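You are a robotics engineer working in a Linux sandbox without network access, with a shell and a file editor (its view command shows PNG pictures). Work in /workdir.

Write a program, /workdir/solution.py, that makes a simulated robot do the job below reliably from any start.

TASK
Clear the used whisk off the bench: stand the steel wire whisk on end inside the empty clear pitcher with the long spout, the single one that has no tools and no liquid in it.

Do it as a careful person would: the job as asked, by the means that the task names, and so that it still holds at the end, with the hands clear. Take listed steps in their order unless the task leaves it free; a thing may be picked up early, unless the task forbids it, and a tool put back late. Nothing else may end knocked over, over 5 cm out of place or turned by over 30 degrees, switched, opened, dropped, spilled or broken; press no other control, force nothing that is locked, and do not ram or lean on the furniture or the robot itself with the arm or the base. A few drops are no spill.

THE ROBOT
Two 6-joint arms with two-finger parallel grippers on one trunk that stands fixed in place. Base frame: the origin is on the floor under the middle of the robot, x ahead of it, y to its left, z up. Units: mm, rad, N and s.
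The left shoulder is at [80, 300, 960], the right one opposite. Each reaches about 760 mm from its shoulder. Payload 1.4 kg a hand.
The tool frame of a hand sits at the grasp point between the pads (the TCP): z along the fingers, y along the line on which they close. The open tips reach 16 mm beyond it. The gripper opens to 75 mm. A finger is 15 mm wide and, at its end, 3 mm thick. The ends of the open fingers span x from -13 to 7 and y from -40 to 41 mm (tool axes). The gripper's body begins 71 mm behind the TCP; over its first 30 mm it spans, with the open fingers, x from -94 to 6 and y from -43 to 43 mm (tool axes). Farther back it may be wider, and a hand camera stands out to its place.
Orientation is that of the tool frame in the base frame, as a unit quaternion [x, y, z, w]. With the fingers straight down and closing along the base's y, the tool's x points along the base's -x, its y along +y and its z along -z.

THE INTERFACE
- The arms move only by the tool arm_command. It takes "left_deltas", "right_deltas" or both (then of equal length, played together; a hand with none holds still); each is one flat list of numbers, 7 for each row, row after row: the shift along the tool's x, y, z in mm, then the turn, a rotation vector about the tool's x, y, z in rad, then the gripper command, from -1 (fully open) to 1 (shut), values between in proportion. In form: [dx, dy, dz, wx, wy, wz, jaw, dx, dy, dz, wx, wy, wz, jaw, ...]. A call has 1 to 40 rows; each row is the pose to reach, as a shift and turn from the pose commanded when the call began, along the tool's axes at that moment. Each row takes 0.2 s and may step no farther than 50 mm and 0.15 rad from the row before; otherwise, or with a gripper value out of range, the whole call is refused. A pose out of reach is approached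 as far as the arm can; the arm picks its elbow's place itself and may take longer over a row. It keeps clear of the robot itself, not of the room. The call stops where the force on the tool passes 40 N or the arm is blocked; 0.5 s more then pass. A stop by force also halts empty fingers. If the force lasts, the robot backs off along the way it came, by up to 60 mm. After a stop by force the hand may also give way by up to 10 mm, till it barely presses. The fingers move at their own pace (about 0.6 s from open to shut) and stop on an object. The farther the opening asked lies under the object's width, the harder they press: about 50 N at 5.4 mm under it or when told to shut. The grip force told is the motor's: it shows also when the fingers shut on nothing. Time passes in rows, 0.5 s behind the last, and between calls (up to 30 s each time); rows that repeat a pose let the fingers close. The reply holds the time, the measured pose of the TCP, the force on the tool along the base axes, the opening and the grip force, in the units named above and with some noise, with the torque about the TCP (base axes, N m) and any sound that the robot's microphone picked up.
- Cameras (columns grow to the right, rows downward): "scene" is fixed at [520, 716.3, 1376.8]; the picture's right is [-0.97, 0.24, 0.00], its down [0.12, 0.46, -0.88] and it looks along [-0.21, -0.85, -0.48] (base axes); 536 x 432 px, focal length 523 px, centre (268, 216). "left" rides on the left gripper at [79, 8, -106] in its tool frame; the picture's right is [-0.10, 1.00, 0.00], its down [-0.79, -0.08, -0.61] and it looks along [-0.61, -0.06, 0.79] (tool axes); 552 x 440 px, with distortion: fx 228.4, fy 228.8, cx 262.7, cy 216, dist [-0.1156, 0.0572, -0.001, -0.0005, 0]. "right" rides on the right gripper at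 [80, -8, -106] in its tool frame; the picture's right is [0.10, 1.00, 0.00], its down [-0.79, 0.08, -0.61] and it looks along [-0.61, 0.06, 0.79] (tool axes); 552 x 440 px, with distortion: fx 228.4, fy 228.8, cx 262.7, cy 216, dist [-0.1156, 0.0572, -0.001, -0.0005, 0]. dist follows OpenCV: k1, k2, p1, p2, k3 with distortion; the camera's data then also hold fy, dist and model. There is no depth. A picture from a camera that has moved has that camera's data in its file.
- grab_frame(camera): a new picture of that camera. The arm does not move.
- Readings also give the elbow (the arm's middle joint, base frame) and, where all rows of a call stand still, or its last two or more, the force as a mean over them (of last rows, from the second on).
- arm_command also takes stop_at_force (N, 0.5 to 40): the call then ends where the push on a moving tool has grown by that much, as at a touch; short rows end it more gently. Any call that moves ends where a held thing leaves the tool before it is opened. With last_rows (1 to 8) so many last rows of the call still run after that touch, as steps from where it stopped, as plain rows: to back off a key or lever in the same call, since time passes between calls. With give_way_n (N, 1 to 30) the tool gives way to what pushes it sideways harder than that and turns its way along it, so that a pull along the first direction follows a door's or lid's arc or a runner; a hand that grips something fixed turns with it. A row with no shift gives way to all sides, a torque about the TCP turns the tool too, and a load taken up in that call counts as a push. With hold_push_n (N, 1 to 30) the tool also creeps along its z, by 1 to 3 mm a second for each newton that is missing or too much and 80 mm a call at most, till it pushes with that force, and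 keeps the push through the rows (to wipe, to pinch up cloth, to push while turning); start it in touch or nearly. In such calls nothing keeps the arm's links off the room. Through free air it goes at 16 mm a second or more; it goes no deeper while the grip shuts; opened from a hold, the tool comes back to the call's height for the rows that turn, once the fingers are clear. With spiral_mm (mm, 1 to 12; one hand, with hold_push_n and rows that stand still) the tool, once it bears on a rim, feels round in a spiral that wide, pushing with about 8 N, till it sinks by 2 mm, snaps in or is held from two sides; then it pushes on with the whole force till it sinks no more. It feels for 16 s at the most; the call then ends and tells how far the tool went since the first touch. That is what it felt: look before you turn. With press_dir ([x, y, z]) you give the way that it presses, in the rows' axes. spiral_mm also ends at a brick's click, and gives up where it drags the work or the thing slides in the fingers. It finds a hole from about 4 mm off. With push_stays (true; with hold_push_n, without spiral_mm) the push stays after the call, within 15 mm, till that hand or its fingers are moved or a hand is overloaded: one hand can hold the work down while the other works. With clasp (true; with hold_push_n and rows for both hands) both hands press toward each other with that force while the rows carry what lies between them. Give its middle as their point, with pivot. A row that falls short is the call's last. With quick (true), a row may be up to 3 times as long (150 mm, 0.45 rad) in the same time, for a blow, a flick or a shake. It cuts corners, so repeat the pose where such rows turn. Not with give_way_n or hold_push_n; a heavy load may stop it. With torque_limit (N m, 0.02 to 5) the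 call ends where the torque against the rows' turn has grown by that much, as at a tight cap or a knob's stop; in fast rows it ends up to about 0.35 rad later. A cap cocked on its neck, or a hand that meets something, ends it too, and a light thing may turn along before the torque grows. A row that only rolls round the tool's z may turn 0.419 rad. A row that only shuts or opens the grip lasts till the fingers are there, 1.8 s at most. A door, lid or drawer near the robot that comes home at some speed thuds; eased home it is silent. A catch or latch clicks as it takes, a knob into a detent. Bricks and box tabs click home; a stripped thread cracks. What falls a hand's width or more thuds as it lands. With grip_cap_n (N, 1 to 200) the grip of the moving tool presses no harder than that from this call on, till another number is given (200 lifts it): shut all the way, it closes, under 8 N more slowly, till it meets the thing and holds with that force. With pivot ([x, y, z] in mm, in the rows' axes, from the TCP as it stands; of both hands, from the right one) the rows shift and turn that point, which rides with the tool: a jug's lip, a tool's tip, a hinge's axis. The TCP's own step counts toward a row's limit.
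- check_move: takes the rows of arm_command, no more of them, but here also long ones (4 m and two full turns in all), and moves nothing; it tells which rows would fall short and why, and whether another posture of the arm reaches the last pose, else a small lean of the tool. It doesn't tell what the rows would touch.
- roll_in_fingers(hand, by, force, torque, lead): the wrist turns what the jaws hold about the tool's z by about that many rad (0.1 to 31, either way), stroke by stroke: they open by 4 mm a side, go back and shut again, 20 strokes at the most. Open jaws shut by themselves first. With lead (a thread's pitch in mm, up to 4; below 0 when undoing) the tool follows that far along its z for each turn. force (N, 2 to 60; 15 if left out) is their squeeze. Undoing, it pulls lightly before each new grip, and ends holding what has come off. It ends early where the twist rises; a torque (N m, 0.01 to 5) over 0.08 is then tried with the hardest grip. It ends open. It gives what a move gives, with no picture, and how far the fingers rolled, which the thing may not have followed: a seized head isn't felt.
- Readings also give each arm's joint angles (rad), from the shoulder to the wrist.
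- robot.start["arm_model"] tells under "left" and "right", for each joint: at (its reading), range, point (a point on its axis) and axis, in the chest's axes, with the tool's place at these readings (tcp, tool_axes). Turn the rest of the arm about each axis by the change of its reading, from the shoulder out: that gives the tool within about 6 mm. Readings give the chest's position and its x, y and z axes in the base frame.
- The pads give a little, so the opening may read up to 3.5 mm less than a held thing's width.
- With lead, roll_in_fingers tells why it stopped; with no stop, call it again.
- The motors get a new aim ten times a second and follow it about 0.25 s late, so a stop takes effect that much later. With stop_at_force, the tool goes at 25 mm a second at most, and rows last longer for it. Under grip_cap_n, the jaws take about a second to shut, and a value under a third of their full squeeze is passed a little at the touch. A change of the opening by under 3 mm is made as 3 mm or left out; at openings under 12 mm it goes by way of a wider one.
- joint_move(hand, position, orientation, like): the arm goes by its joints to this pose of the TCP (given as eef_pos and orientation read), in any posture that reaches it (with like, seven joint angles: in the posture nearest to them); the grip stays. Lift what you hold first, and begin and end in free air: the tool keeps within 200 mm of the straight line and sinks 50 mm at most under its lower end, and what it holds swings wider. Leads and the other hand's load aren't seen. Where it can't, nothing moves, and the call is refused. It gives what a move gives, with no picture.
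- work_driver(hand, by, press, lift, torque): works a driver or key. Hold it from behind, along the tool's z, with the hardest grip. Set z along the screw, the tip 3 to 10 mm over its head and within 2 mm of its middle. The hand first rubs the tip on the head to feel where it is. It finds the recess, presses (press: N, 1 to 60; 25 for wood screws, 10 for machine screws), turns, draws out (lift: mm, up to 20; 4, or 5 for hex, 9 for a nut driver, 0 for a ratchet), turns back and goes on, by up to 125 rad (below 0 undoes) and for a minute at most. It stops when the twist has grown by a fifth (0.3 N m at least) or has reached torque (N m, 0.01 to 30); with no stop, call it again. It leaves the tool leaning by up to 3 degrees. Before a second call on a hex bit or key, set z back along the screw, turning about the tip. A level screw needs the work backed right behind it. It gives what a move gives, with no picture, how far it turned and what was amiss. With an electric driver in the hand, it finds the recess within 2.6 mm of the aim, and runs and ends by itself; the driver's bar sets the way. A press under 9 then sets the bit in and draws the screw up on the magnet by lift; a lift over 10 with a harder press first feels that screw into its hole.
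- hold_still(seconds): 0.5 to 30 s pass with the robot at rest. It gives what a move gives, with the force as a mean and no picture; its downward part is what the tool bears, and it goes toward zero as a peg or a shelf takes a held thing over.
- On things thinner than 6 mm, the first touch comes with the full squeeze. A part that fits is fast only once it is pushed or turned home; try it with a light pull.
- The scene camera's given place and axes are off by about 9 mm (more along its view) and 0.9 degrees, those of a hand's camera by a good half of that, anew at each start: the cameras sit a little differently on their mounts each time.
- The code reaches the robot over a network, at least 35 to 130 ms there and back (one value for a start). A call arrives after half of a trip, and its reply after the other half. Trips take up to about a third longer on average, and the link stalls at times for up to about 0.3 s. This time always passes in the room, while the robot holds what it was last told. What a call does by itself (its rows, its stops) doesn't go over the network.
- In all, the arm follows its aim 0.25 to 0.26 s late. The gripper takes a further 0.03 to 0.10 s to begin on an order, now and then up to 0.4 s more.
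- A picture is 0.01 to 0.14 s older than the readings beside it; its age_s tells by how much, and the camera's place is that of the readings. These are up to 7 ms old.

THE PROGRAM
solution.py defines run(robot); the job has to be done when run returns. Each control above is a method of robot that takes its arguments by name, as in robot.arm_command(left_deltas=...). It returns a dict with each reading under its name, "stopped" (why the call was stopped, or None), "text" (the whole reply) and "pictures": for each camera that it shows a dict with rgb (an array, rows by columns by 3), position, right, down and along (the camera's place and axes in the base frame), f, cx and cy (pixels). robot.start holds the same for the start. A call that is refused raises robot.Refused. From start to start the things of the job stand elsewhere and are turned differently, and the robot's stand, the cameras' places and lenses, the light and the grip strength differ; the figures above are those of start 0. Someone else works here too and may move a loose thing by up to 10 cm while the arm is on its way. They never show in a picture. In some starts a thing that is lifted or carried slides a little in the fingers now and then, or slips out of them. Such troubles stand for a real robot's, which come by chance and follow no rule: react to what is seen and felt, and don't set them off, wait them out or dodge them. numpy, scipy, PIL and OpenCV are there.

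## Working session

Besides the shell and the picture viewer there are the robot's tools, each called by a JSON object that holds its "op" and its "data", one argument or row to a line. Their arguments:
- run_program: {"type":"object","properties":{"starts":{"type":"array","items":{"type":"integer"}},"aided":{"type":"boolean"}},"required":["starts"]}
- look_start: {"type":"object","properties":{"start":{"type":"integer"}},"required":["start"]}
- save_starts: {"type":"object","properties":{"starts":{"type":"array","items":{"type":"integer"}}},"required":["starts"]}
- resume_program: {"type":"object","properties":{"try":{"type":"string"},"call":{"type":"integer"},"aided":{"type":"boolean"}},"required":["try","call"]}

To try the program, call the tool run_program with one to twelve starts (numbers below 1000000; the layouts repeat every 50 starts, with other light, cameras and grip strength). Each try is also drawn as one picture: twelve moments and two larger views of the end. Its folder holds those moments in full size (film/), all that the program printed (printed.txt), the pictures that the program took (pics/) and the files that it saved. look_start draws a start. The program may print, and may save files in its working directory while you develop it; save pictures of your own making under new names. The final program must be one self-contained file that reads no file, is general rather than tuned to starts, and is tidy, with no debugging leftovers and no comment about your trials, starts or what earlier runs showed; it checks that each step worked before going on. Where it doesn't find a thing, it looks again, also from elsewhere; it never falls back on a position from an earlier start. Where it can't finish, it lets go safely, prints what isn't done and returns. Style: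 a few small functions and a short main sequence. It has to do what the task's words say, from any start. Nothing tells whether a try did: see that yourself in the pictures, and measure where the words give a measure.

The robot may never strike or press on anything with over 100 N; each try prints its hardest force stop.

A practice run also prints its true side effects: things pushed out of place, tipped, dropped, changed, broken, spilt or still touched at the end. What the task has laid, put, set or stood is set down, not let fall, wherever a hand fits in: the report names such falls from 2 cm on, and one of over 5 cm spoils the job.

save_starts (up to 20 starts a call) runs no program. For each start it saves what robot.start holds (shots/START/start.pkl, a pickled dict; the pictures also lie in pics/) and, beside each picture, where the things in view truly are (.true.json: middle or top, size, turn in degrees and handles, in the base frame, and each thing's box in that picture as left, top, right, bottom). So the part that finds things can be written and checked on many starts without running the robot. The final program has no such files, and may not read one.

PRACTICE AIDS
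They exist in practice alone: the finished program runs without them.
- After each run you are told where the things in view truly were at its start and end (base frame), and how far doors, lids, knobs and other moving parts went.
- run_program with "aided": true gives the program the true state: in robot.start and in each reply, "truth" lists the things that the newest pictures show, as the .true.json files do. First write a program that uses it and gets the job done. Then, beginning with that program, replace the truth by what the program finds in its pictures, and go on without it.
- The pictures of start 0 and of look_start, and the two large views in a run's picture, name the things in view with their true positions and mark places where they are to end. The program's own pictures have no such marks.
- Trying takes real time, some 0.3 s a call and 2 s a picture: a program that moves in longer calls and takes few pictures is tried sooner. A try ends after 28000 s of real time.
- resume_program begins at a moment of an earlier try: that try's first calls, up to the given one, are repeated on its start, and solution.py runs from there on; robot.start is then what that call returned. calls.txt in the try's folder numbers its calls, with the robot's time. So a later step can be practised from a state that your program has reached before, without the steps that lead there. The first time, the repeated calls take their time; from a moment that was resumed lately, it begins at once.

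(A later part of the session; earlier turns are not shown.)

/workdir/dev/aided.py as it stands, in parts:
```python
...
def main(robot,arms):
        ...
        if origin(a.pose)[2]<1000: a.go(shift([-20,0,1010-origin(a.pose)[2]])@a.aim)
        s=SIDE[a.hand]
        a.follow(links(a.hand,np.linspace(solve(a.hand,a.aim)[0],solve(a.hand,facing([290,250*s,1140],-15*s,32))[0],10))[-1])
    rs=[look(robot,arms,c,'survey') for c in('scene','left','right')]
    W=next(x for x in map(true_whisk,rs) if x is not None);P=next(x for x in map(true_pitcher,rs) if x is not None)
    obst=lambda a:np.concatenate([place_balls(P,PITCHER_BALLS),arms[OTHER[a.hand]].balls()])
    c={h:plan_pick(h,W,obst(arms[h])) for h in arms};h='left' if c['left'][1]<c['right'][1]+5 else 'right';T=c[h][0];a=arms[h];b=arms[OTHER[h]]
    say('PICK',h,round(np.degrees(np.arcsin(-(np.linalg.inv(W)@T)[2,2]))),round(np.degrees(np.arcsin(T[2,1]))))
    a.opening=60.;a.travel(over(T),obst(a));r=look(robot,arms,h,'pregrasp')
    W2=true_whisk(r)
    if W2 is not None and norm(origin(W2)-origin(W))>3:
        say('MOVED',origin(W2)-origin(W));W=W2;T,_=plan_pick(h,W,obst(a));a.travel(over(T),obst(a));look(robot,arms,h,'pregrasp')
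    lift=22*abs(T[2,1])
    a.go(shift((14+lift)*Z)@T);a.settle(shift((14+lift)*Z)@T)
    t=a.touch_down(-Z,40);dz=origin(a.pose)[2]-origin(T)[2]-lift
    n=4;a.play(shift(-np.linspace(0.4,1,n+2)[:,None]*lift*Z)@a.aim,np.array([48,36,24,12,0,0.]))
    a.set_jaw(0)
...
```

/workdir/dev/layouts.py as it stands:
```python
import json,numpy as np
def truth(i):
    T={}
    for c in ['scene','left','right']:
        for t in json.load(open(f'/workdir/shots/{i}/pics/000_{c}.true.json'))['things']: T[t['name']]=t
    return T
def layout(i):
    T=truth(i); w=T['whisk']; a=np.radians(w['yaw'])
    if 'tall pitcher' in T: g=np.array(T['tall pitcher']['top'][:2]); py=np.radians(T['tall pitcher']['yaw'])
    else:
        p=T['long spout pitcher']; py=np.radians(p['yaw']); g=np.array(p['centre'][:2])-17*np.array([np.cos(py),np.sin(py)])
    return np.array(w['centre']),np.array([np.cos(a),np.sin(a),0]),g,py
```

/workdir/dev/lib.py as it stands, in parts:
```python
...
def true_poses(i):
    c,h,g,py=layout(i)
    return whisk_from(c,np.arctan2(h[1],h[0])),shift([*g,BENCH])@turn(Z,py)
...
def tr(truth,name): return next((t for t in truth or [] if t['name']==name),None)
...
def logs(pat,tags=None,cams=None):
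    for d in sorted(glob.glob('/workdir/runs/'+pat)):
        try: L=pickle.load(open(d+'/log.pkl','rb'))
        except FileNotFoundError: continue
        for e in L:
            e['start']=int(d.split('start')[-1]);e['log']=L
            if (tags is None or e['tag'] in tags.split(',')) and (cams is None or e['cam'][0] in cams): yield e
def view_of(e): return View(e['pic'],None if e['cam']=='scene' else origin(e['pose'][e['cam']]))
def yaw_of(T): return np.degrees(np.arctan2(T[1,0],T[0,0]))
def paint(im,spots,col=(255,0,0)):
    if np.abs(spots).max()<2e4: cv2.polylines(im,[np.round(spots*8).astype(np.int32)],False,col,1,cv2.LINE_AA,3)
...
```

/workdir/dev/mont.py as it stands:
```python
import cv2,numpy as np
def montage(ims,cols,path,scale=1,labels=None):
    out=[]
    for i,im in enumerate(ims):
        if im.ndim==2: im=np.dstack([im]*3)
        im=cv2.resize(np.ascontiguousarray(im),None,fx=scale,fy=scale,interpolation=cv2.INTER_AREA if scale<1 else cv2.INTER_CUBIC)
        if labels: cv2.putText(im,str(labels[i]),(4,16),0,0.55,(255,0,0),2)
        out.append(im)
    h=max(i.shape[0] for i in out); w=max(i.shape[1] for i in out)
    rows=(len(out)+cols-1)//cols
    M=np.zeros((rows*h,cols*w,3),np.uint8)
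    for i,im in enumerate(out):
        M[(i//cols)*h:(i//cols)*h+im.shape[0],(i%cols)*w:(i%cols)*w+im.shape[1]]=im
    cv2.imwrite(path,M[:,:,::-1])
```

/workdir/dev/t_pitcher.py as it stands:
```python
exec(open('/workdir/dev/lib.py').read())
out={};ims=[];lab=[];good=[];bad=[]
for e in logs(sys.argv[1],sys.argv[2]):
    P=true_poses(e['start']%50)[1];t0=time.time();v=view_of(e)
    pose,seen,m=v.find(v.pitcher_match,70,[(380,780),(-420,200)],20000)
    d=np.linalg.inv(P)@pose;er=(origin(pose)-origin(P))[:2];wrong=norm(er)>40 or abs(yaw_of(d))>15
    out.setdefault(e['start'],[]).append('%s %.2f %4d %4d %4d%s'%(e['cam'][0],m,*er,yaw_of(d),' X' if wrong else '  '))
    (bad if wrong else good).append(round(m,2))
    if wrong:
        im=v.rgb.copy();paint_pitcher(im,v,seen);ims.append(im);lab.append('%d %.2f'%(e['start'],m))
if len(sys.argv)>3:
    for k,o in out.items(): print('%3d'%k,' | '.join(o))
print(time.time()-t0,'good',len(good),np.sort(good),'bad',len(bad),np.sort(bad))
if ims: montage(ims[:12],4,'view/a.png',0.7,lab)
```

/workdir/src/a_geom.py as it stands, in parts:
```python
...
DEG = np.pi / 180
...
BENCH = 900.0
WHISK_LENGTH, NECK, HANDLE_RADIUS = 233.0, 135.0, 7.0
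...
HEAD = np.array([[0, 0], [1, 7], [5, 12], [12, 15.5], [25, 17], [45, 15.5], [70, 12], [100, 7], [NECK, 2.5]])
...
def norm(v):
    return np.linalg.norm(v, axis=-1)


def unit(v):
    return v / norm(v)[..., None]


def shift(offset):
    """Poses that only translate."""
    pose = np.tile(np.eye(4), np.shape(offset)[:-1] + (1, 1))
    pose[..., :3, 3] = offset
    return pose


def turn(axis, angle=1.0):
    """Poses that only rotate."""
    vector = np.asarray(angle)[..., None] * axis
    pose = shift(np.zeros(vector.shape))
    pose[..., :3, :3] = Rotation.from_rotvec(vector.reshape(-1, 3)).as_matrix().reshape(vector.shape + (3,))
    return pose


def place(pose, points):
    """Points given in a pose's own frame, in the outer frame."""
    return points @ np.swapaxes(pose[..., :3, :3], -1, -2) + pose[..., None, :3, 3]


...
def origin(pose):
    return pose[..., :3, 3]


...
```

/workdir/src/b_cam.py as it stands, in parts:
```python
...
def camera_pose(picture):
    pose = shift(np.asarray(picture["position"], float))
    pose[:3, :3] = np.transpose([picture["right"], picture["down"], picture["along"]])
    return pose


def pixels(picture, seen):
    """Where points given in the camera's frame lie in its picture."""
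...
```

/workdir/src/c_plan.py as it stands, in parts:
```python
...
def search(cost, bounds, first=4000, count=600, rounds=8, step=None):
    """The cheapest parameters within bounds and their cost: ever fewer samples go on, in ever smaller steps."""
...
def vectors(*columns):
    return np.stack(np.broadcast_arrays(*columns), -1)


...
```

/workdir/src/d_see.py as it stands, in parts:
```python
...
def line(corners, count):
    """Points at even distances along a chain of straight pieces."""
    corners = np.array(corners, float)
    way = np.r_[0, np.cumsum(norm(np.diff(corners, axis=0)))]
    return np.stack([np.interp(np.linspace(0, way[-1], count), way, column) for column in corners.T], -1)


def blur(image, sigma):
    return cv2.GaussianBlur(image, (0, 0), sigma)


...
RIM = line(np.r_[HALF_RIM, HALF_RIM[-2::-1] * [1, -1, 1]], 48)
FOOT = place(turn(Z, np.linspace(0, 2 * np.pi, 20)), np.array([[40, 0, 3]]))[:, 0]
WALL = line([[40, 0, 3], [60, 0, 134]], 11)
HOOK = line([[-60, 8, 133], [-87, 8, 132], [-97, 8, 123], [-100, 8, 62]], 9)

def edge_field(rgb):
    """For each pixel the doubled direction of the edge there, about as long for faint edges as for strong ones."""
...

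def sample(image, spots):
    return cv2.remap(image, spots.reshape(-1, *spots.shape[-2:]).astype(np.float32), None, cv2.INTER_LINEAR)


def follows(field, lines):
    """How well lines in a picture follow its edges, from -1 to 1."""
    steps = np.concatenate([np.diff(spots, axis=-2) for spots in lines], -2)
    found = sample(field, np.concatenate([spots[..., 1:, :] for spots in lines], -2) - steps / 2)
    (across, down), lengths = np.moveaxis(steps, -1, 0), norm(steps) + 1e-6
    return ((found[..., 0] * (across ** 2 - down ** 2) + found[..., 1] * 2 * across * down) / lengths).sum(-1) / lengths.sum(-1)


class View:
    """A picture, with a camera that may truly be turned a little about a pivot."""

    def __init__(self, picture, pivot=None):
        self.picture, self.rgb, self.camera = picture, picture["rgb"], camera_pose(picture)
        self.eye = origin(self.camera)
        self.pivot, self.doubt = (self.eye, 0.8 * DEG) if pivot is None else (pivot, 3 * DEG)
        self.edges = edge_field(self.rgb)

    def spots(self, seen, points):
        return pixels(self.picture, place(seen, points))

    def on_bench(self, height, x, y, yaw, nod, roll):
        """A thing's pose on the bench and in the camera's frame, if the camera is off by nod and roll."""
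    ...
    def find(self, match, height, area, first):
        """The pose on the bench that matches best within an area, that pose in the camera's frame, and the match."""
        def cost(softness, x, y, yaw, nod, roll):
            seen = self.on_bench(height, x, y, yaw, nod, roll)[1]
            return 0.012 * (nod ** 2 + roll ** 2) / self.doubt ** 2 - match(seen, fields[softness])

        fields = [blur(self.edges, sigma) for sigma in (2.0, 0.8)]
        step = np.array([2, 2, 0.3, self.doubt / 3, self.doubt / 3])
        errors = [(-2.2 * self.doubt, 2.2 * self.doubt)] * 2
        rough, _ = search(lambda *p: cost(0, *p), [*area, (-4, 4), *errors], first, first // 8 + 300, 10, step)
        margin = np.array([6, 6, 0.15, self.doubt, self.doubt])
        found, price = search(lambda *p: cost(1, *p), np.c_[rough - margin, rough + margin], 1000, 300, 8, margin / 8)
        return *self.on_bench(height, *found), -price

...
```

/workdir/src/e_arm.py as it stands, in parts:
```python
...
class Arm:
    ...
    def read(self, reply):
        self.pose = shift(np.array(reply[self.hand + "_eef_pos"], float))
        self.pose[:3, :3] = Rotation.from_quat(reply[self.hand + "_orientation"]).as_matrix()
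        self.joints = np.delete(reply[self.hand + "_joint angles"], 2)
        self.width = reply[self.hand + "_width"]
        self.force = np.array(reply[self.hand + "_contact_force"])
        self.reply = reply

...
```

View /workdir/view/a.png

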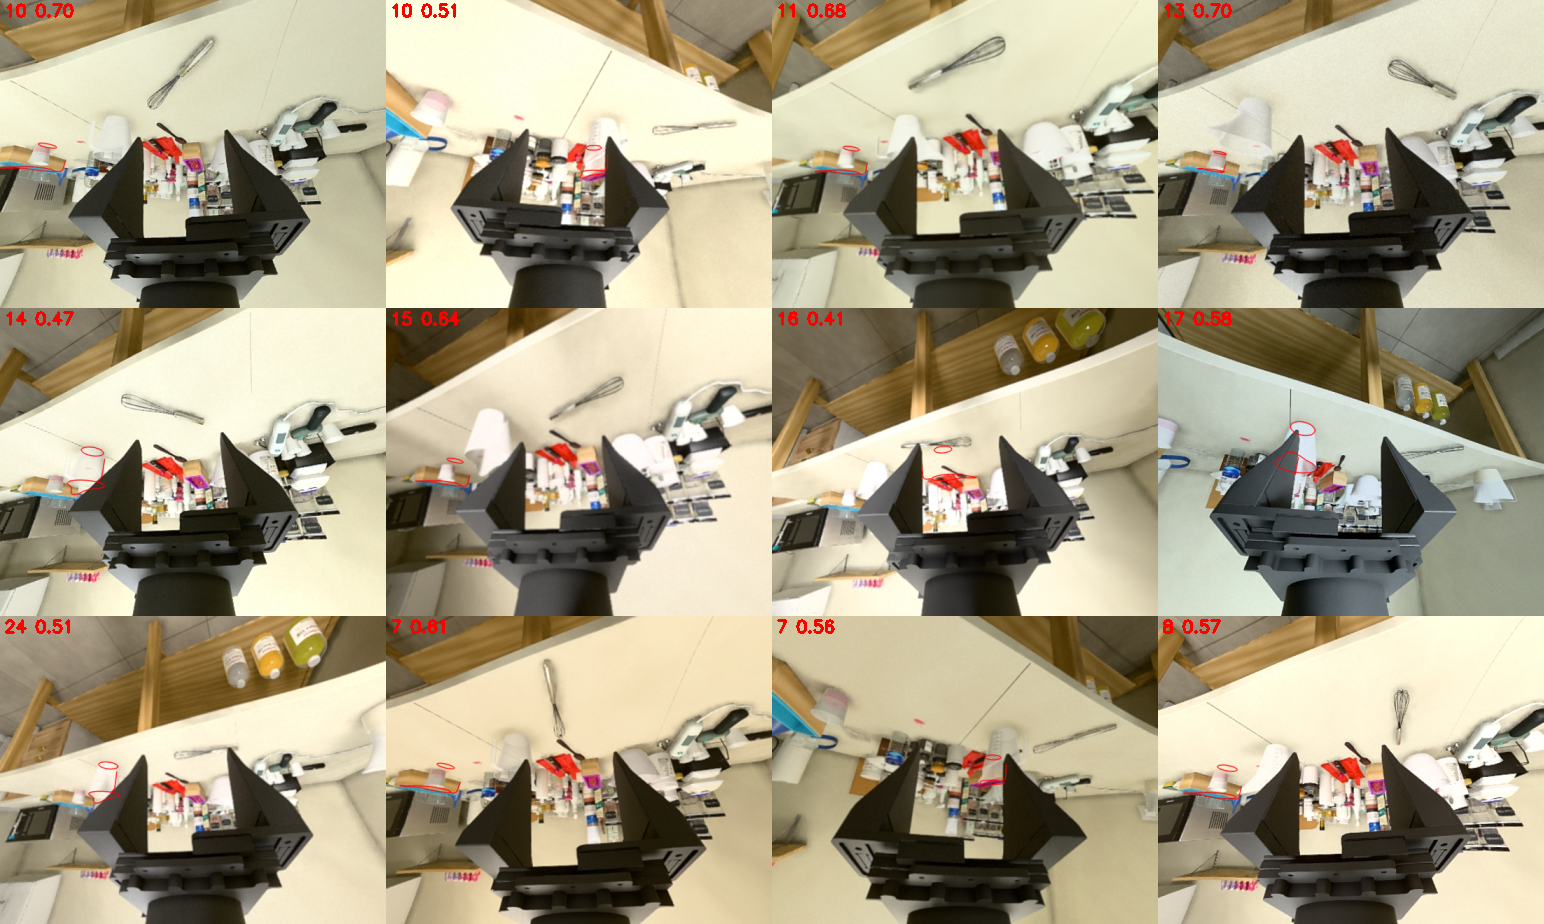

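```bash
cd /workdir; python - <<'E'
s=open('src/d_see.py').read()
s=s.replace('''    """How well lines in a picture follow its edges, from -1 to 1."""''','''    """How surely lines in a picture follow its edges: about 0 by chance, 1 for 600 pixels of clear edge."""''')
s=s.replace('''    return ((found[..., 0] * (across ** 2 - down ** 2) + found[..., 1] * 2 * across * down) / lengths).sum(-1) / lengths.sum(-1)''','''    agreement = (found[..., 0] * (across ** 2 - down ** 2) + found[..., 1] * 2 * across * down) / lengths
    return agreement.sum(-1) / np.sqrt(600 * lengths.sum(-1))''')
s=s.replace('''            seen = self.on_bench(height, x, y, yaw, nod, roll)[1]
            return 0.012 * (nod ** 2 + roll ** 2) / self.doubt ** 2 - match(seen, fields[softness])''','''            pose, seen = self.on_bench(height, x, y, yaw, nod, roll)
            outside = norm(origin(pose)[:, :2] - np.clip(origin(pose)[:, :2], *np.transpose(area)))
            return 0.012 * (nod ** 2 + roll ** 2) / self.doubt ** 2 + outside / 200 - match(seen, fields[softness])''')
s=s.replace("fields = [blur(self.edges, sigma) for sigma in (2.0, 0.8)]","fields = [blur(self.edges, sigma) - blur(self.edges, 8) for sigma in (2.0, 0.8)]")
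open('src/d_see.py','w').write(s)
E
time python dev/t_pitcher.py '00[78]*' survey; python dev/t_pitcher.py '00[78]*' pitcher,hover,aside,ref v
```

```text
0.45543551445007324 good 46 [0.32 0.32 0.34 0.34 0.35 0.36 0.36 0.38 0.38 0.39 0.39 0.4  0.43 0.44 0.45 0.45 0.46 0.48 0.48 0.5  0.51 0.52 0.54 0.54 0.56 0.58 0.61 0.61 0.66 0.7  0.73 0.75 0.76
 0.77 0.78 0.79 0.81 0.82 0.86 0.86 0.9  0.96 1.   1.03 1.09 1.09] bad 11 [0.25 0.27 0.28 0.28 0.29 0.29 0.29 0.31 0.31 0.4  0.44]
  2 r 0.38   10  -16    2   | l 0.80    0    1   -1   | l 0.68    6    5    1   | s 0.70   -8   13    0  
 24 r 0.73   -2    2    2   | s 1.07  -16   -5    0   | s 1.07  -15   -6    0   | l 0.40  -17   -1    2   | l 0.44  -19    1    2   | s 1.09  -16   -5    0  
  3 r 0.81   -5    3    2   | l 0.63   12   10    0   | l 0.49   12    2 -166 X | s 0.67    1  -14    1  
  4 r 0.67    4    5    1   | l 0.80   12    6    1   | l 0.56    0   -1    1   | s 0.72   -3   -2    0  
  5 r 0.33  -21   12 -169 X | l 0.82    2    6   -2   | l 0.56    6    4    0   | s 0.95    5   -5    0  
  6 r 0.58   -2    0    0   | l 0.32 -241 -151   44 X | l 0.35 -204  258  104 X | s 0.74    9  -18    0  
 10 s 0.82   -9    5    0   | s 0.39    0   11    0   | l 0.71   -8   -9   -2   | l 0.71   -8   -9   -2   | s 0.60   -9    4    0  
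 11 s 0.81   -3    2    0   | s 0.82   -5    1    0   | l 0.80    2    4    1   | l 0.83    2    4    1   | s 0.82   -5    1    0  
 12 s 0.62   -2   -9    0   | s 0.62   -1   -8    0   | l 0.73    5   -3   -2   | l 0.77    5   -3   -3   | s 0.63   -3  -10    0  
 13 s 0.62    0    9    0   | s 0.50    6    1    0   | l 0.51   -3   -3    0   | l 0.54    0   -6    0   | s 0.61    5    2    0  
 14 s 0.72   -6   14    0   | s 0.62   -4   12    0   | l 0.58   -1   -8    0   | l 0.61    0   -8    0   | s 0.68   -5   13    0  
 15 s 0.78  -24    0    0   | s 0.78  -26    2    0   | l 0.73    1   -6   -4   | l 0.77    1   -6   -4   | s 0.78  -26    2    0  
 16 s 0.91    7  -20    0   | s 0.90    7  -20    0   | l 0.31    1  -27  173 X | l 0.29    1  -28  173 X | s 0.91    7  -20    0  
 17 s 0.79  -11    4    0   | s 0.78  -11    5    0   | l 0.85   -6   -6    0   | l 0.85   -6   -6    0   | s 0.77  -12    5    0  
  7 s 0.87    6    3    0   | s 0.90    5    3    0   | l 0.77  -10    1   -1   | l 0.79  -10    1   -1   | s 0.88    6    3    0  
  8 s 0.80   -8   -4    0   | s 0.75   -7   -6    0   | l 0.60   -8    0   -3   | l 0.53  -10    0   -5   | s 0.78   -8   -2    0  
  9 s 0.87  -16   12    0   | s 0.88  -17   12   -1   | l 0.59   -1    2    0   | l 0.56    0    1   -1   | s 0.87  -17   12    0  
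0.44968509674072266 good 75 [0.38 0.39 0.4  0.44 0.5  0.51 0.53 0.54 0.56 0.56 0.56 0.58 0.58 0.59 0.6  0.6  0.61 0.61 0.62 0.62 0.62 0.62 0.63 0.63 0.67 0.67 0.68 0.68 0.7  0.71 0.71 0.72 0.72
 0.73 0.73 0.73 0.74 0.75 0.77 0.77 0.77 0.77 0.78 0.78 0.78 0.78 0.78 0.79 0.79 0.8  0.8  0.8  0.8  0.81 0.81 0.82 0.82 0.82 0.82 0.83 0.85 0.85 0.87 0.87 0.87 0.88
 0.88 0.9  0.9  0.91 0.91 0.95 1.07 1.07 1.09] bad 6 [0.29 0.31 0.32 0.33 0.35 0.49]
real	0m26.024s
user	0m26.060s
sys	0m0.160s
```

```bash
cd /workdir; cat >> src/d_see.py <<'E'

    def whisk_match(self, seen, field):
        eye = origin(np.linalg.inv(seen))
        facing = seen @ turn(Z, np.arctan2(eye[..., 1], eye[..., 0]))
        return follows(field, [self.spots(facing, points) for points in (WIRE, WIRE * [1, 0.4, 1], HANDLE)])

    def lying_match(self, seen, field):
        return self.whisk_match(seen @ LYING, field)
E
python - <<'E'
s=open('src/d_see.py').read()
s=s.replace('''HOOK = line(''','''WIRE = line([[0, side * r, z] for side in (-1, 1) for z, r in HEAD[::side]], 33)
HANDLE = line([[0, 4.5, NECK], [0, 7, NECK + 5], [0, 7, 229], [0, 4.5, 233], [0, -4.5, 233], [0, -7, 229],
               [0, -7, NECK + 5], [0, -4.5, NECK], [0, 4.5, NECK]], 33)
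LYING = shift(12 * Z) @ turn(Z, np.pi) @ turn(Y, -np.pi / 2 - 0.042) @ shift(-WHISK_LENGTH / 2 * Z)
HOOK = line(''')
open('src/d_see.py','w').write(s)
E
cat >> dev/lib.py <<'E'
def paint_whisk(im,v,seen,col=(255,0,0),k=1,off=0):
    eye=origin(np.linalg.inv(seen));f=seen@turn(Z,np.arctan2(eye[1],eye[0]))
    for p in (WIRE,HANDLE): paint(im,(v.spots(f,p)-off+0.5)*k-0.5,col)
def t_lying(truth):
    w=tr(truth,'whisk'); return w and shift([*w['centre'][:2],BENCH])@turn(Z,w['yaw']*DEG)
E
cat > dev/t_whisk.py <<'E'
exec(open('/workdir/dev/lib.py').read())
out={};ims=[];lab=[];good=[];bad=[]
for e in logs(sys.argv[1],sys.argv[2]):
    W=t_lying(e['truth']);t0=time.time();v=view_of(e)
    if W is None: continue
    area=[(330,780),(-100,560)] if e['tag']!='pregrasp' else np.c_[origin(W)-120,origin(W)+120][:2]
    pose,seen,m=v.find(v.lying_match,12,area,30000)
    d=np.linalg.inv(W)@pose;er=origin(d)[:2];wrong=norm(er)>50 or abs(yaw_of(d))>15
    out.setdefault(e['start'],[]).append('%s %.2f %4d %4d %4d%s'%(e['cam'][0],m,*er,yaw_of(d),' X' if wrong else '  '))
    (bad if wrong else good).append(round(m,2))
    if wrong or 'a' in sys.argv[3]:
        im=v.rgb.copy();paint_whisk(im,v,seen@LYING);ims.append(im);lab.append('%d %.2f'%(e['start'],m))
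if 'v' in sys.argv[3]:
    for k,o in out.items(): print('%3d'%k,' | '.join(o))
print(time.time()-t0,'good',len(good),np.sort(good),'bad',len(bad),np.sort(bad))
if ims: montage(ims[:12],4,'view/a.png',0.7,lab)
E
time python dev/t_whisk.py '00[78]*' survey,pregrasp v
```

```text
  2 s 0.46    6   -9    1   | l 0.27 -228  -52   39 X | r 0.39    0    8    0   | l 0.46    2   -1    0  
 24 s 0.31  -27   10    0   | l 0.30 -356  178   85 X | r 0.23   25  211 -150 X | l 0.24  118    7  -76 X | s 0.31  -23   14    0   | l 0.30 -356  177   86 X | r 0.23    9  211 -149 X | l 0.29  122   -9  104 X
  3 s 0.37  -19  -12    0   | l 0.38  -16    5   -2   | r 0.27  148 -101   75 X | l 0.28   51   11 -173 X
  4 s 0.37   -2   -6   -3   | l 0.33  208  -76 -154 X | r 0.34  -15  -51  -14 X | l 0.25   56   -5 -172 X
  5 s 0.37   -3  -13    0   | l 0.22  110 -245   34 X | r 0.26  275  215  101 X | l 0.48    7    1    2  
  6 s 0.30  -55    8    0 X | l 0.29  -18  -52  179 X | r 0.34  -37    3   -1   | l 0.37   43   63  -10 X
 10 s 0.38   12   -6    2   | l 0.31 -300 -170   60 X | r 0.41  -13    8   -1   | l 0.47    0    4   -5  
 11 s 0.40   -1    3   -1   | l 0.24 -159  350 -172 X | r 0.26   25  374   97 X | l 0.39   49  -92  172 X
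 12 s 0.29  192 -101 -158 X | l 0.23   -7  526  -80 X | r 0.23   -6   54 -174 X | l 0.32   73  147 -168 X
 13 s 0.33    4  -10    0   | l 0.22  231 -174   54 X | r 0.22  111 -223   67 X | l 0.31   45   61  130 X
 14 s 0.39    0    2    0   | l 0.36   -1    6    2   | r 0.24  315  -54   68 X | l 0.26   17   -7    0  
 15 s 0.26   32  -22    0   | l 0.21 -116  316  -40 X | r 0.25   17  175 -117 X | l 0.27 -110   -8   90 X
 16 s 0.38   15    9   -1   | l 0.26   15   96    9 X | r 0.29   15  -22    3   | l 0.37   66  -39  -66 X
 17 s 0.21  123  -11  125 X | l 0.25  -72  328   42 X | r 0.33   -9  -48   -2   | l 0.51   -1    0   -2  
  7 s 0.47  -22  -16   -1   | l 0.27 -256 -301  -61 X | r 0.44   -1   -6   -8   | l 0.42   -4    4   -1  
  8 s 0.35  135 -121 -169 X | l 0.32  211 -164 -168 X | r 0.40   -4  -35    0   | l 0.30   46    2   -5   | s 0.33  -10   -7   -1   | l 0.25  -61 -408 -166 X | r 0.41   -3  -36    0   | l 0.21   47   10  179 X
  9 s 0.34  -13  -39    0   | l 0.41    8  -13   -3   | r 0.37   31   -5   -2   | l 0.22  -53   -1   87 X
0.5740256309509277 good 34 [0.26 0.26 0.29 0.3  0.31 0.31 0.33 0.33 0.33 0.34 0.34 0.36 0.37 0.37 0.37 0.37 0.38 0.38 0.38 0.39 0.39 0.4  0.4  0.41 0.41 0.41 0.42 0.44 0.46 0.46 0.47 0.47 0.48
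 0.51] bad 42 [0.21 0.21 0.21 0.22 0.22 0.22 0.22 0.23 0.23 0.23 0.23 0.24 0.24 0.24 0.25 0.25 0.25 0.25 0.26 0.26 0.26 0.27 0.27 0.27 0.27 0.28 0.29 0.29 0.29 0.3  0.3  0.3  0.31
 0.31 0.32 0.32 0.33 0.34 0.35 0.37 0.37 0.39]
real	0m41.838s
user	0m41.854s
sys	0m0.184s
```

View /workdir/view/a.png

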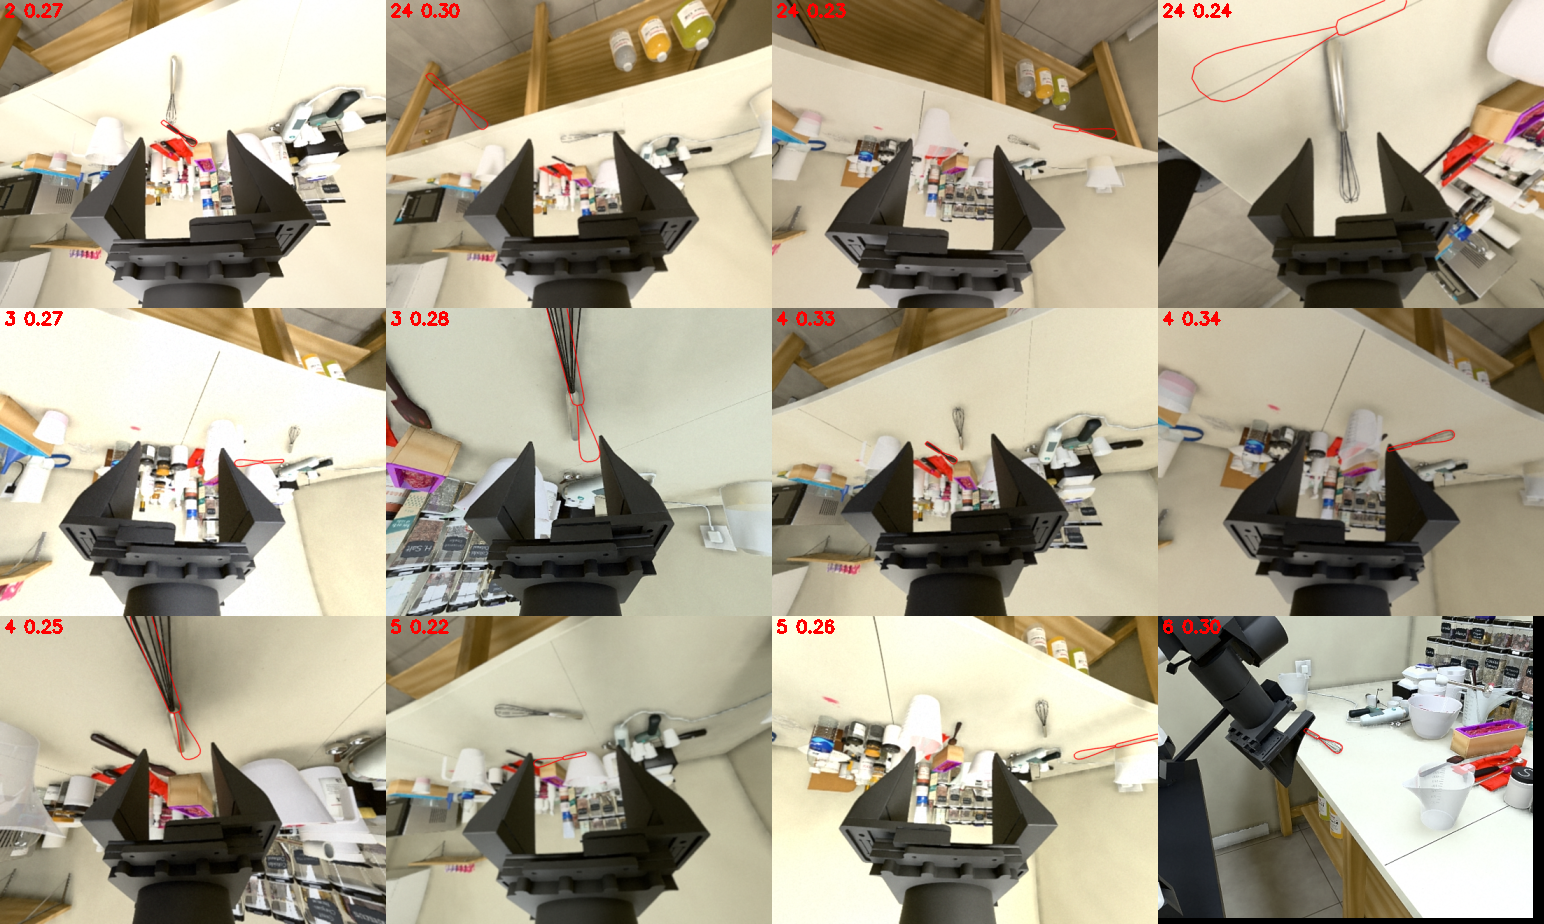

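```bash
cd /workdir; cat > dev/t_dark.py <<'E'
exec(open('/workdir/dev/lib.py').read())
def radius(z): return np.where(z<NECK,np.interp(z,*HEAD.T),HANDLE_RADIUS)
zs=np.linspace(5,229,21)
BODY=np.array([[0,f*radius(z),z] for z in zs for f in(-.6,0,.6)]).reshape(7,9,3)
RING=np.array([[0,s*(radius(z)+11),z] for z in zs[::2] for s in(-1,1)]+[[0,y,z] for y in(-5,0,5) for z in(-10,243)])
def darkness(rgb):
    g=rgb.astype(np.float32).mean(2); b=blur(cv2.morphologyEx(blur(g,1),cv2.MORPH_CLOSE,np.ones((35,35))),4)
    b=np.maximum(b,0.7*np.percentile(g,80))
    return 1-g/b
def groups(v,seen,D):
    eye=origin(np.linalg.inv(seen));f=seen@turn(Z,np.arctan2(eye[...,1],eye[...,0]))
    return sample(D,v.spots(f,BODY.reshape(-1,3))).reshape(-1,7,9).mean(-1),np.abs(sample(D,v.spots(f,RING))).mean(-1)
def dmatch(v,seen,D):
    g,r=groups(v,seen@LYING,D)
    return np.interp(g-r[:,None],[0,0.2,0.5,0.7],[0,0.9,1.1,-1]).mean(-1)-3*r
if __name__=='__main__':
  ims=[];lab=[];good=[];bad=[];out={}
  for e in logs(sys.argv[1],'survey'):
    W=t_lying(e['truth']);v=view_of(e)
    if W is None: continue
    D=blur(darkness(v.rgb),1.2)
    def cost(x,y,yaw,nod): return 0.012*nod**2/v.doubt**2-dmatch(v,v.on_bench(12,x,y,yaw,nod,0*x)[1],D)
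    p,c=search(cost,[(330,780),(-100,560),(-4,4),(-2*v.doubt,2*v.doubt)],30000,3000,10,[3,3,0.1,v.doubt/3])
    pose,seen=v.on_bench(12,*p,0.);m=-c
    d=np.linalg.inv(W)@pose;er=origin(d)[:2];wrong=norm(er)>60 or abs(yaw_of(d))>15
    g,r=groups(v,(seen@LYING)[None],D)
    print('%3d %s %.2f %4d %4d %4d%s'%(e['start'],e['cam'][0],m,*er,yaw_of(d),' X' if wrong else '  '),g[0],r)
    if wrong:
        im=v.rgb.copy();paint_whisk(im,v,seen@LYING);ims.append(im);lab.append('%d %.2f'%(e['start'],m))
  if ims: montage(ims[:12],4,'view/a.png',0.7,lab)
E
time python dev/t_dark.py '00[78]*'
```

```text
  2 s 0.94    0  -24   -1   [0.29 0.26 0.24 0.31 0.43 0.47 0.3 ] [0.01]
  2 l 0.80 -218  -62   39 X [0.28 0.57 0.57 0.44 0.47 0.57 0.29] [0.07]
  2 r 0.79    0    0   -1   [0.14 0.13 0.25 0.32 0.25 0.2  0.2 ] [0.]
 24 s 0.85  -23    8   -2   [0.29 0.33 0.29 0.4  0.42 0.42 0.3 ] [0.04]
 24 l 0.56   35  -59    0 X [0.14 0.26 0.31 0.24 0.24 0.38 0.15] [0.06]
 24 r 0.71  -36   14    0   [0.15 0.16 0.26 0.42 0.25 0.28 0.2 ] [0.03]
  3 s 0.79  -15  -15   -2   [0.26 0.36 0.49 0.49 0.26 0.34 0.29] [0.06]
  3 l 0.88  -24   17   -1   [0.22 0.27 0.32 0.37 0.26 0.31 0.22] [0.02]
  3 r 0.78  -46   12    2   [0.19 0.22 0.27 0.4  0.27 0.25 0.18] [0.03]
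  4 s 0.86  154  -89 -153 X [0.54 0.61 0.52 0.53 0.53 0.54 0.29] [0.04]
  4 l 0.78  -36   10    0   [0.25 0.31 0.36 0.48 0.31 0.29 0.25] [0.04]
  4 r 0.63  -27  -89  -18 X [0.2  0.2  0.29 0.29 0.26 0.33 0.39] [0.07]
  5 s 0.84    4  -27    0   [0.17 0.23 0.31 0.32 0.48 0.48 0.31] [0.03]
  5 l 0.84    0   29    5   [0.23 0.24 0.38 0.44 0.25 0.32 0.23] [0.03]
  5 r 0.71  -47   -4    0   [0.23 0.3  0.4  0.55 0.37 0.33 0.24] [0.06]
  6 s 0.63  -42  -11   -5   [0.22 0.25 0.25 0.33 0.4  0.31 0.3 ] [0.08]
  6 l 0.78   -8  -87    3 X [0.2  0.25 0.35 0.32 0.28 0.3  0.23] [0.04]
  6 r 0.81   63  -74   -7 X [0.17 0.22 0.28 0.26 0.25 0.28 0.22] [0.02]
 10 s 0.77   13  -11  179 X [0.19 0.22 0.27 0.54 0.45 0.26 0.25] [0.04]
 10 l 0.89    6   12   -4   [0.25 0.29 0.43 0.49 0.29 0.25 0.27] [0.02]
 10 r 0.84   -7   -5    0   [0.14 0.19 0.29 0.35 0.28 0.21 0.2 ] [0.01]
 11 s 0.73   -5   19 -174 X [0.34 0.35 0.35 0.23 0.22 0.18 0.13] [0.03]
 11 l 0.85  -20  -16  177 X [0.29 0.23 0.28 0.49 0.36 0.25 0.23] [0.03]
 11 r 0.73 -187  -28  157 X [0.54 0.53 0.52 0.5  0.49 0.47 0.31] [0.1]
 12 s 0.66  221  -75 -149 X [0.43 0.63 0.63 0.63 0.6  0.59 0.33] [0.13]
 12 l 0.80  -31   -4    1   [0.25 0.33 0.43 0.48 0.33 0.33 0.25] [0.05]
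 12 r 0.68    5   12   -8   [0.26 0.27 0.39 0.46 0.32 0.27 0.27] [0.07]
 13 s 0.76   -1   -6    0   [0.25 0.25 0.32 0.36 0.25 0.24 0.27] [0.05]
 13 l 0.91   -6    3    0   [0.31 0.31 0.43 0.53 0.39 0.35 0.31] [0.03]
 13 r 0.86  -64  -10    1 X [0.22 0.27 0.34 0.42 0.31 0.32 0.23] [0.03]
 14 s 0.83    0    0  177 X [0.22 0.2  0.23 0.4  0.39 0.27 0.24] [0.03]
 14 l 0.90    0    2    3   [0.22 0.21 0.28 0.29 0.36 0.38 0.32] [0.02]
 14 r 0.85  -26   -5    0   [0.23 0.22 0.29 0.44 0.31 0.3  0.22] [0.03]
 15 s 0.88  350  102  172 X [0.24 0.34 0.39 0.17 0.34 0.52 0.46] [0.02]
 15 l 0.75   -6  -36    3   [0.25 0.29 0.37 0.42 0.17 0.34 0.25] [0.05]
 15 r 0.69  -35   21   -5   [0.19 0.22 0.29 0.41 0.27 0.24 0.17] [0.04]
 16 s 0.78   20   18    0   [0.27 0.25 0.27 0.27 0.37 0.34 0.28] [0.05]
 16 l 0.59   -3   12    3   [0.22 0.29 0.35 0.44 0.2  0.31 0.17] [0.06]
 16 r 0.78  -63  271  -56 X [0.27 0.55 0.5  0.33 0.47 0.57 0.28] [0.07]
 17 s 0.60  -50    1  174 X [0.34 0.45 0.36 0.22 0.29 0.26 0.  ] [0.06]
 17 l 0.73   21   33  175 X [0.26 0.27 0.33 0.46 0.34 0.29 0.26] [0.06]
 17 r 0.76    9 -103   -2 X [0.18 0.24 0.3  0.34 0.33 0.3  0.28] [0.04]
 24 s 0.84  -26    7   -2   [0.28 0.33 0.29 0.4  0.42 0.42 0.29] [0.04]
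 24 l 0.59    2    4    4   [0.13 0.16 0.28 0.33 0.23 0.28 0.25] [0.05]
 24 r 0.73  -37   14    0   [0.16 0.19 0.24 0.41 0.26 0.24 0.21] [0.03]
  7 s 0.97  -16  -11   -2   [0.26 0.31 0.38 0.51 0.51 0.46 0.37] [0.02]
  7 l 0.79    7    5   -2   [0.22 0.24 0.35 0.44 0.28 0.24 0.26] [0.04]
  7 r 0.87   -2  -16  -12   [0.16 0.19 0.3  0.31 0.35 0.33 0.32] [0.01]
  8 s 0.77   -7   -2 -179 X [0.23 0.27 0.37 0.28 0.23 0.19 0.19] [0.03]
  8 l 0.80  -31  -15   -2   [0.28 0.32 0.36 0.54 0.34 0.26 0.25] [0.04]
  8 r 0.78    3  -23   -3   [0.18 0.18 0.21 0.34 0.28 0.29 0.22] [0.02]
  8 s 0.76   -9    6 -178 X [0.23 0.27 0.36 0.3  0.28 0.19 0.16] [0.03]
  8 l 0.82  -18  -15   -2   [0.32 0.29 0.37 0.54 0.29 0.24 0.24] [0.04]
  8 r 0.80    5  -19   -3   [0.17 0.18 0.23 0.31 0.27 0.29 0.22] [0.02]
  9 s 0.93  -11  -16    0   [0.23 0.24 0.25 0.37 0.43 0.45 0.4 ] [0.02]
  9 l 0.92    4  -24   -3   [0.27 0.26 0.31 0.42 0.23 0.3  0.25] [0.01]
  9 r 0.86   29   -7   -3   [0.21 0.21 0.32 0.39 0.32 0.3  0.2 ] [0.02]
real	0m17.641s
user	0m17.634s
sys	0m0.143s
```

```bash
cd /workdir; python - <<'E'
s=open('src/d_see.py').read()
a=s.index('class View:')
s=s[:a]+'''def toward_camera(seen):
    """The same poses, turned about their z till their x points to the camera."""
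    eye = origin(np.linalg.inv(seen))
    return seen @ turn(Z, np.arctan2(eye[..., 1], eye[..., 0]))


class View:
    """A picture, with a camera that may truly be turned a little about a pivot."""

    def __init__(self, picture, pivot=None):
        self.picture, self.rgb, self.camera = picture, picture["rgb"], camera_pose(picture)
        self.eye = origin(self.camera)
        self.pivot, self.doubt = (self.eye, 0.8 * DEG) if pivot is None else (pivot, 3 * DEG)
        edges = edge_field(self.rgb)
        self.edges = [blur(edges, sigma) - blur(edges, 8) for sigma in (2.0, 0.8)]
        self.darkness = darkness(self.rgb)

    def spots(self, seen, points):
        return pixels(self.picture, place(seen, points))

    def on_bench(self, height, x, y, yaw, nod, roll):
        """A thing's pose on the bench and in the camera's frame, if the camera is off by nod and roll."""
        ray = unit(vectors(x, y, BENCH + height) - self.eye)
        error = turn(np.asarray(nod)[..., None] * unit(np.cross(Z, ray)) + np.asarray(roll)[..., None] * ray)
        camera = shift(self.pivot) @ error @ shift(-self.pivot) @ self.camera
        ray = (error[..., :3, :3] @ ray[..., None])[..., 0]
        reach = (BENCH + height - origin(camera)[..., 2:]) / np.minimum(ray[..., 2:], -0.1)
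        pose = shift(origin(camera) + reach * ray - height * Z) @ turn(Z, yaw)
        return pose, np.linalg.inv(camera) @ pose

    def find(self, match, height, area, first):
        """The pose on the bench that matches best within an area, that pose in the camera's frame, and the match."""
        def cost(sharp, x, y, yaw, nod, roll):
            pose, seen = self.on_bench(height, x, y, yaw, nod, roll)
            outside = norm(origin(pose)[:, :2] - np.clip(origin(pose)[:, :2], *np.transpose(area)))
            return 0.012 * (nod ** 2 + roll ** 2) / self.doubt ** 2 + outside / 200 - match(seen, sharp)

        step = np.array([2, 2, 0.1, self.doubt / 3, self.doubt / 3])
        errors = [(-2.2 * self.doubt, 2.2 * self.doubt)] * 2
        rough, _ = search(lambda *p: cost(False, *p), [*area, (-4, 4), *errors], first, first // 8 + 300, 10, step)
        margin = np.array([8, 8, 0.15, self.doubt, self.doubt])
        found, price = search(lambda *p: cost(True, *p), np.c_[rough - margin, rough + margin], 1000, 300, 8, margin / 8)
        return *self.on_bench(height, *found), -price

    def pitcher_match(self, seen, sharp):
        eye, facing = origin(np.linalg.inv(seen)), toward_camera(seen)
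        half = np.arccos(np.clip((40 + 0.15 * eye[..., 2]) / norm(eye[..., :2]), -1, 1))
        return follows(self.edges[sharp], [self.spots(facing @ turn(Z, side * half), WALL) for side in (-1, 1)]
                       + [self.spots(seen, points) for points in (RIM, FOOT, HOOK, HOOK * [1, -1, 1])])

    def whisk_match(self, seen, sharp):
        """A whisk has its outline, is half dark all along and has plain ground round it."""
        facing = toward_camera(seen)
        around = np.abs(sample(self.darkness, self.spots(facing, BESIDE))).mean(-1)
        dark = sample(self.darkness, self.spots(facing, INSIDE)).reshape(-1, 7, 9).mean(-1)
        shading = np.interp(dark, [0, 0.2, 0.4, 0.7], [0, 1, 1, -1]).mean(-1) - 3 * around
        outline = follows(self.edges[sharp], [self.spots(facing, points) for points in (WIRE, WIRE * [1, 0.4, 1], HANDLE)])
        return 0.5 * shading + outline

    def lying_match(self, seen, sharp):
        return self.whisk_match(seen @ LYING, sharp)
'''
s=s.replace('''LYING = ''','''GIRTH = [(z, np.interp(z, *HEAD.T) if z < NECK else HANDLE_RADIUS) for z in np.linspace(5, 229, 21)]
INSIDE = np.array([[0, part * r, z] for z, r in GIRTH for part in (-0.6, 0, 0.6)])
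BESIDE = np.array([[0, side * (r + 10), z] for z, r in GIRTH[::2] for side in (-1, 1)]
                  + [[0, y, z] for y in (-5, 0, 5) for z in (-10, WHISK_LENGTH + 10)])
LYING = ''')
s=s.replace('''def sample(''','''def darkness(rgb):
    """How much darker each pixel is than the bright ground near it, from 0 to 1."""
    grey = blur(rgb.astype(np.float32).mean(2), 1.2)
    ground = blur(cv2.morphologyEx(grey, cv2.MORPH_CLOSE, np.ones((41, 41))), 4)
    return 1 - grey / np.maximum(ground, 0.7 * np.percentile(grey, 80))


def sample(''')
open('src/d_see.py','w').write(s)
E
time python dev/t_whisk.py '00[78]*' survey,pregrasp v
```

```text
  2 s 0.77    5  -11    0   | l 0.61   14   -6  175 X | r 0.82    0    2   -1   | l 0.59    3    1  176 X
 24 s 0.64  -33    8   -1   | l 0.60    3    7    0   | r 0.67  -41   16    0   | l 0.66   -1    1   -1   | s 0.64  -31    9   -1   | l 0.62    4   12    0   | r 0.67  -40   15    0   | l 0.66   11    0   -2  
  3 s 0.63  -23  -14    0   | l 0.78  -17    5   -2   | r 0.69  -47   13    3   | l 0.50   42    2   -1  
  4 s 0.74   -1  -10   -3   | l 0.67  -21    7    0   | r 0.66  -29  -91  -19 X | l 0.65   63  -11   -1 X
  5 s 0.73   -4  -16    0   | l 0.66   -3   23   10   | r 0.60  325  109  -66 X | l 0.78    8    1    1  
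  6 s 0.55  -14  -26   -2   | l 0.65  -16  -78 -174 X | r 0.77  -36    2   -1   | l 0.51  -17  -38    3  
 10 s 0.71   12   -3    3   | l 0.75    1   12   -3   | r 0.85  -14    9   -1   | l 0.72   -1    4   -5  
 11 s 0.61   -5   19 -168 X | l 0.71   -4   -4    3   | r 0.66   23   12   -1   | l 0.52   17    0 -174 X
 12 s 0.54   24   64    0 X | l 0.59  -23   -8    0   | r 0.62    1    3   -8   | l 0.60   55  -10   -1 X
 13 s 0.74   -3  -10    0   | l 0.76  -11    3    0   | r 0.76  -66   -9    0 X | l 0.55   53    7   -4 X
 14 s 0.79    1    2    0   | l 0.76    0    1    4   | r 0.78  -22   -4    0   | l 0.56   45   -8    2  
 15 s 0.56   46  -21    0 X | l 0.67    3  -12    4   | r 0.60  -18    0   -7   | l 0.48   17   19 -174 X
 16 s 0.74   17   10   -1   | l 0.64   -5   -3    2   | r 0.69   15  -23    2   | l 0.57   -3   31   11  
 17 s 0.43  -37    0  175 X | l 0.64   11   24   -6   | r 0.71    5  -80   -4 X | l 0.80    0    0   -3  
  7 s 0.72   -8   -3    0   | l 0.58   13    9   -2   | r 0.89   -1   -7   -7   | l 0.66   -3    4   -3  
  8 s 0.71   -8  -34    0   | l 0.69  -17  -14   -1   | r 0.85   -4  -36    0   | l 0.72   47    2   -4   | s 0.73   -6  -39    0   | l 0.69  -18  -13   -1   | r 0.85   -2  -35    0   | l 0.62   53    4   -4 X
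  9 s 0.69  -14  -24    1   | l 0.82    8  -14   -2   | r 0.77   35  -10   -3   | l 0.58   22   -2   -1  
0.8486833572387695 good 59 [0.5  0.51 0.55 0.56 0.57 0.58 0.58 0.59 0.6  0.6  0.62 0.62 0.63 0.64 0.64 0.64 0.64 0.66 0.66 0.66 0.66 0.66 0.67 0.67 0.67 0.67 0.69 0.69 0.69 0.69 0.69 0.71 0.71
 0.71 0.72 0.72 0.72 0.73 0.73 0.74 0.74 0.74 0.75 0.76 0.76 0.77 0.77 0.77 0.78 0.78 0.78 0.79 0.8  0.82 0.82 0.85 0.85 0.85 0.89] bad 17 [0.43 0.48 0.52 0.54 0.55 0.56 0.59 0.6  0.6  0.61 0.61 0.62 0.65 0.65 0.66 0.71 0.76]
real	1m3.919s
user	1m2.018s
sys	0m1.665s
```

View /workdir/view/a.png

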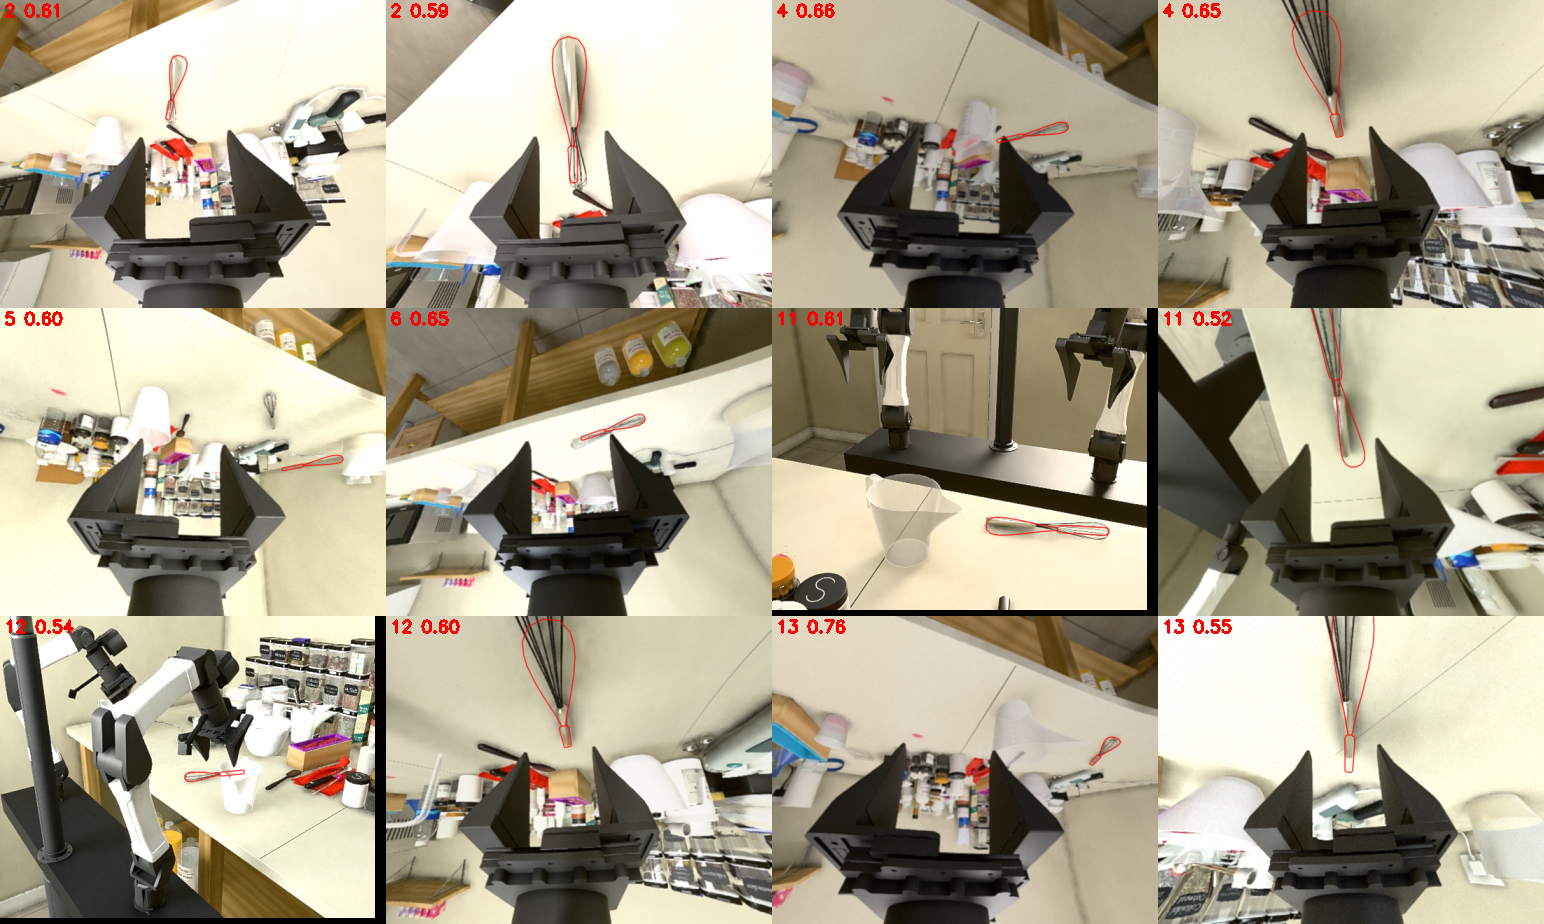

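```bash
cd /workdir; cat >> dev/lib.py <<'E'
def pick(e,tag,cam): return [x for x in e['log'] if x['tag']==tag and x['cam']==cam][-1]
E
cat > dev/t_diff.py <<'E'
exec(open('/workdir/dev/lib.py').read())
def newly_dark(rgb,before):
    now,then=(blur(x.astype(np.float32).mean(2),0.7)+12 for x in(rgb,before))
    ratio=now/then
    return np.minimum(ratio/np.median(ratio[then>np.median(then)]),1)
ims=[];lab=[]
for e in list(logs('008*','hover','l'))[:6]:
    P=true_poses(e['start'])[1]
    for tag,cam in [('hover','left'),('hover','scene'),('end','left'),('end','scene')]:
        a=pick(e,tag,cam)['pic'];b=pick(e,'aside',cam)['pic']
        r=newly_dark(a['rgb'],b['rgb']);im=(r*230).astype(np.uint8)
        s=place(np.linalg.inv(camera_pose(a)),(origin(P)+(220 if tag=='hover' else 120)*Z)[None])[0];u,v=pixels(a,s)
        ims.append(cv2.warpAffine(im,np.array([[1,0,190-u],[0,1,130-v]]),(380,260)));lab.append('%d %s %s'%(e['start'],tag,cam))
montage(ims,4,'view/a.png',1,lab)
E
python dev/t_diff.py
```

```text
(no output)
```

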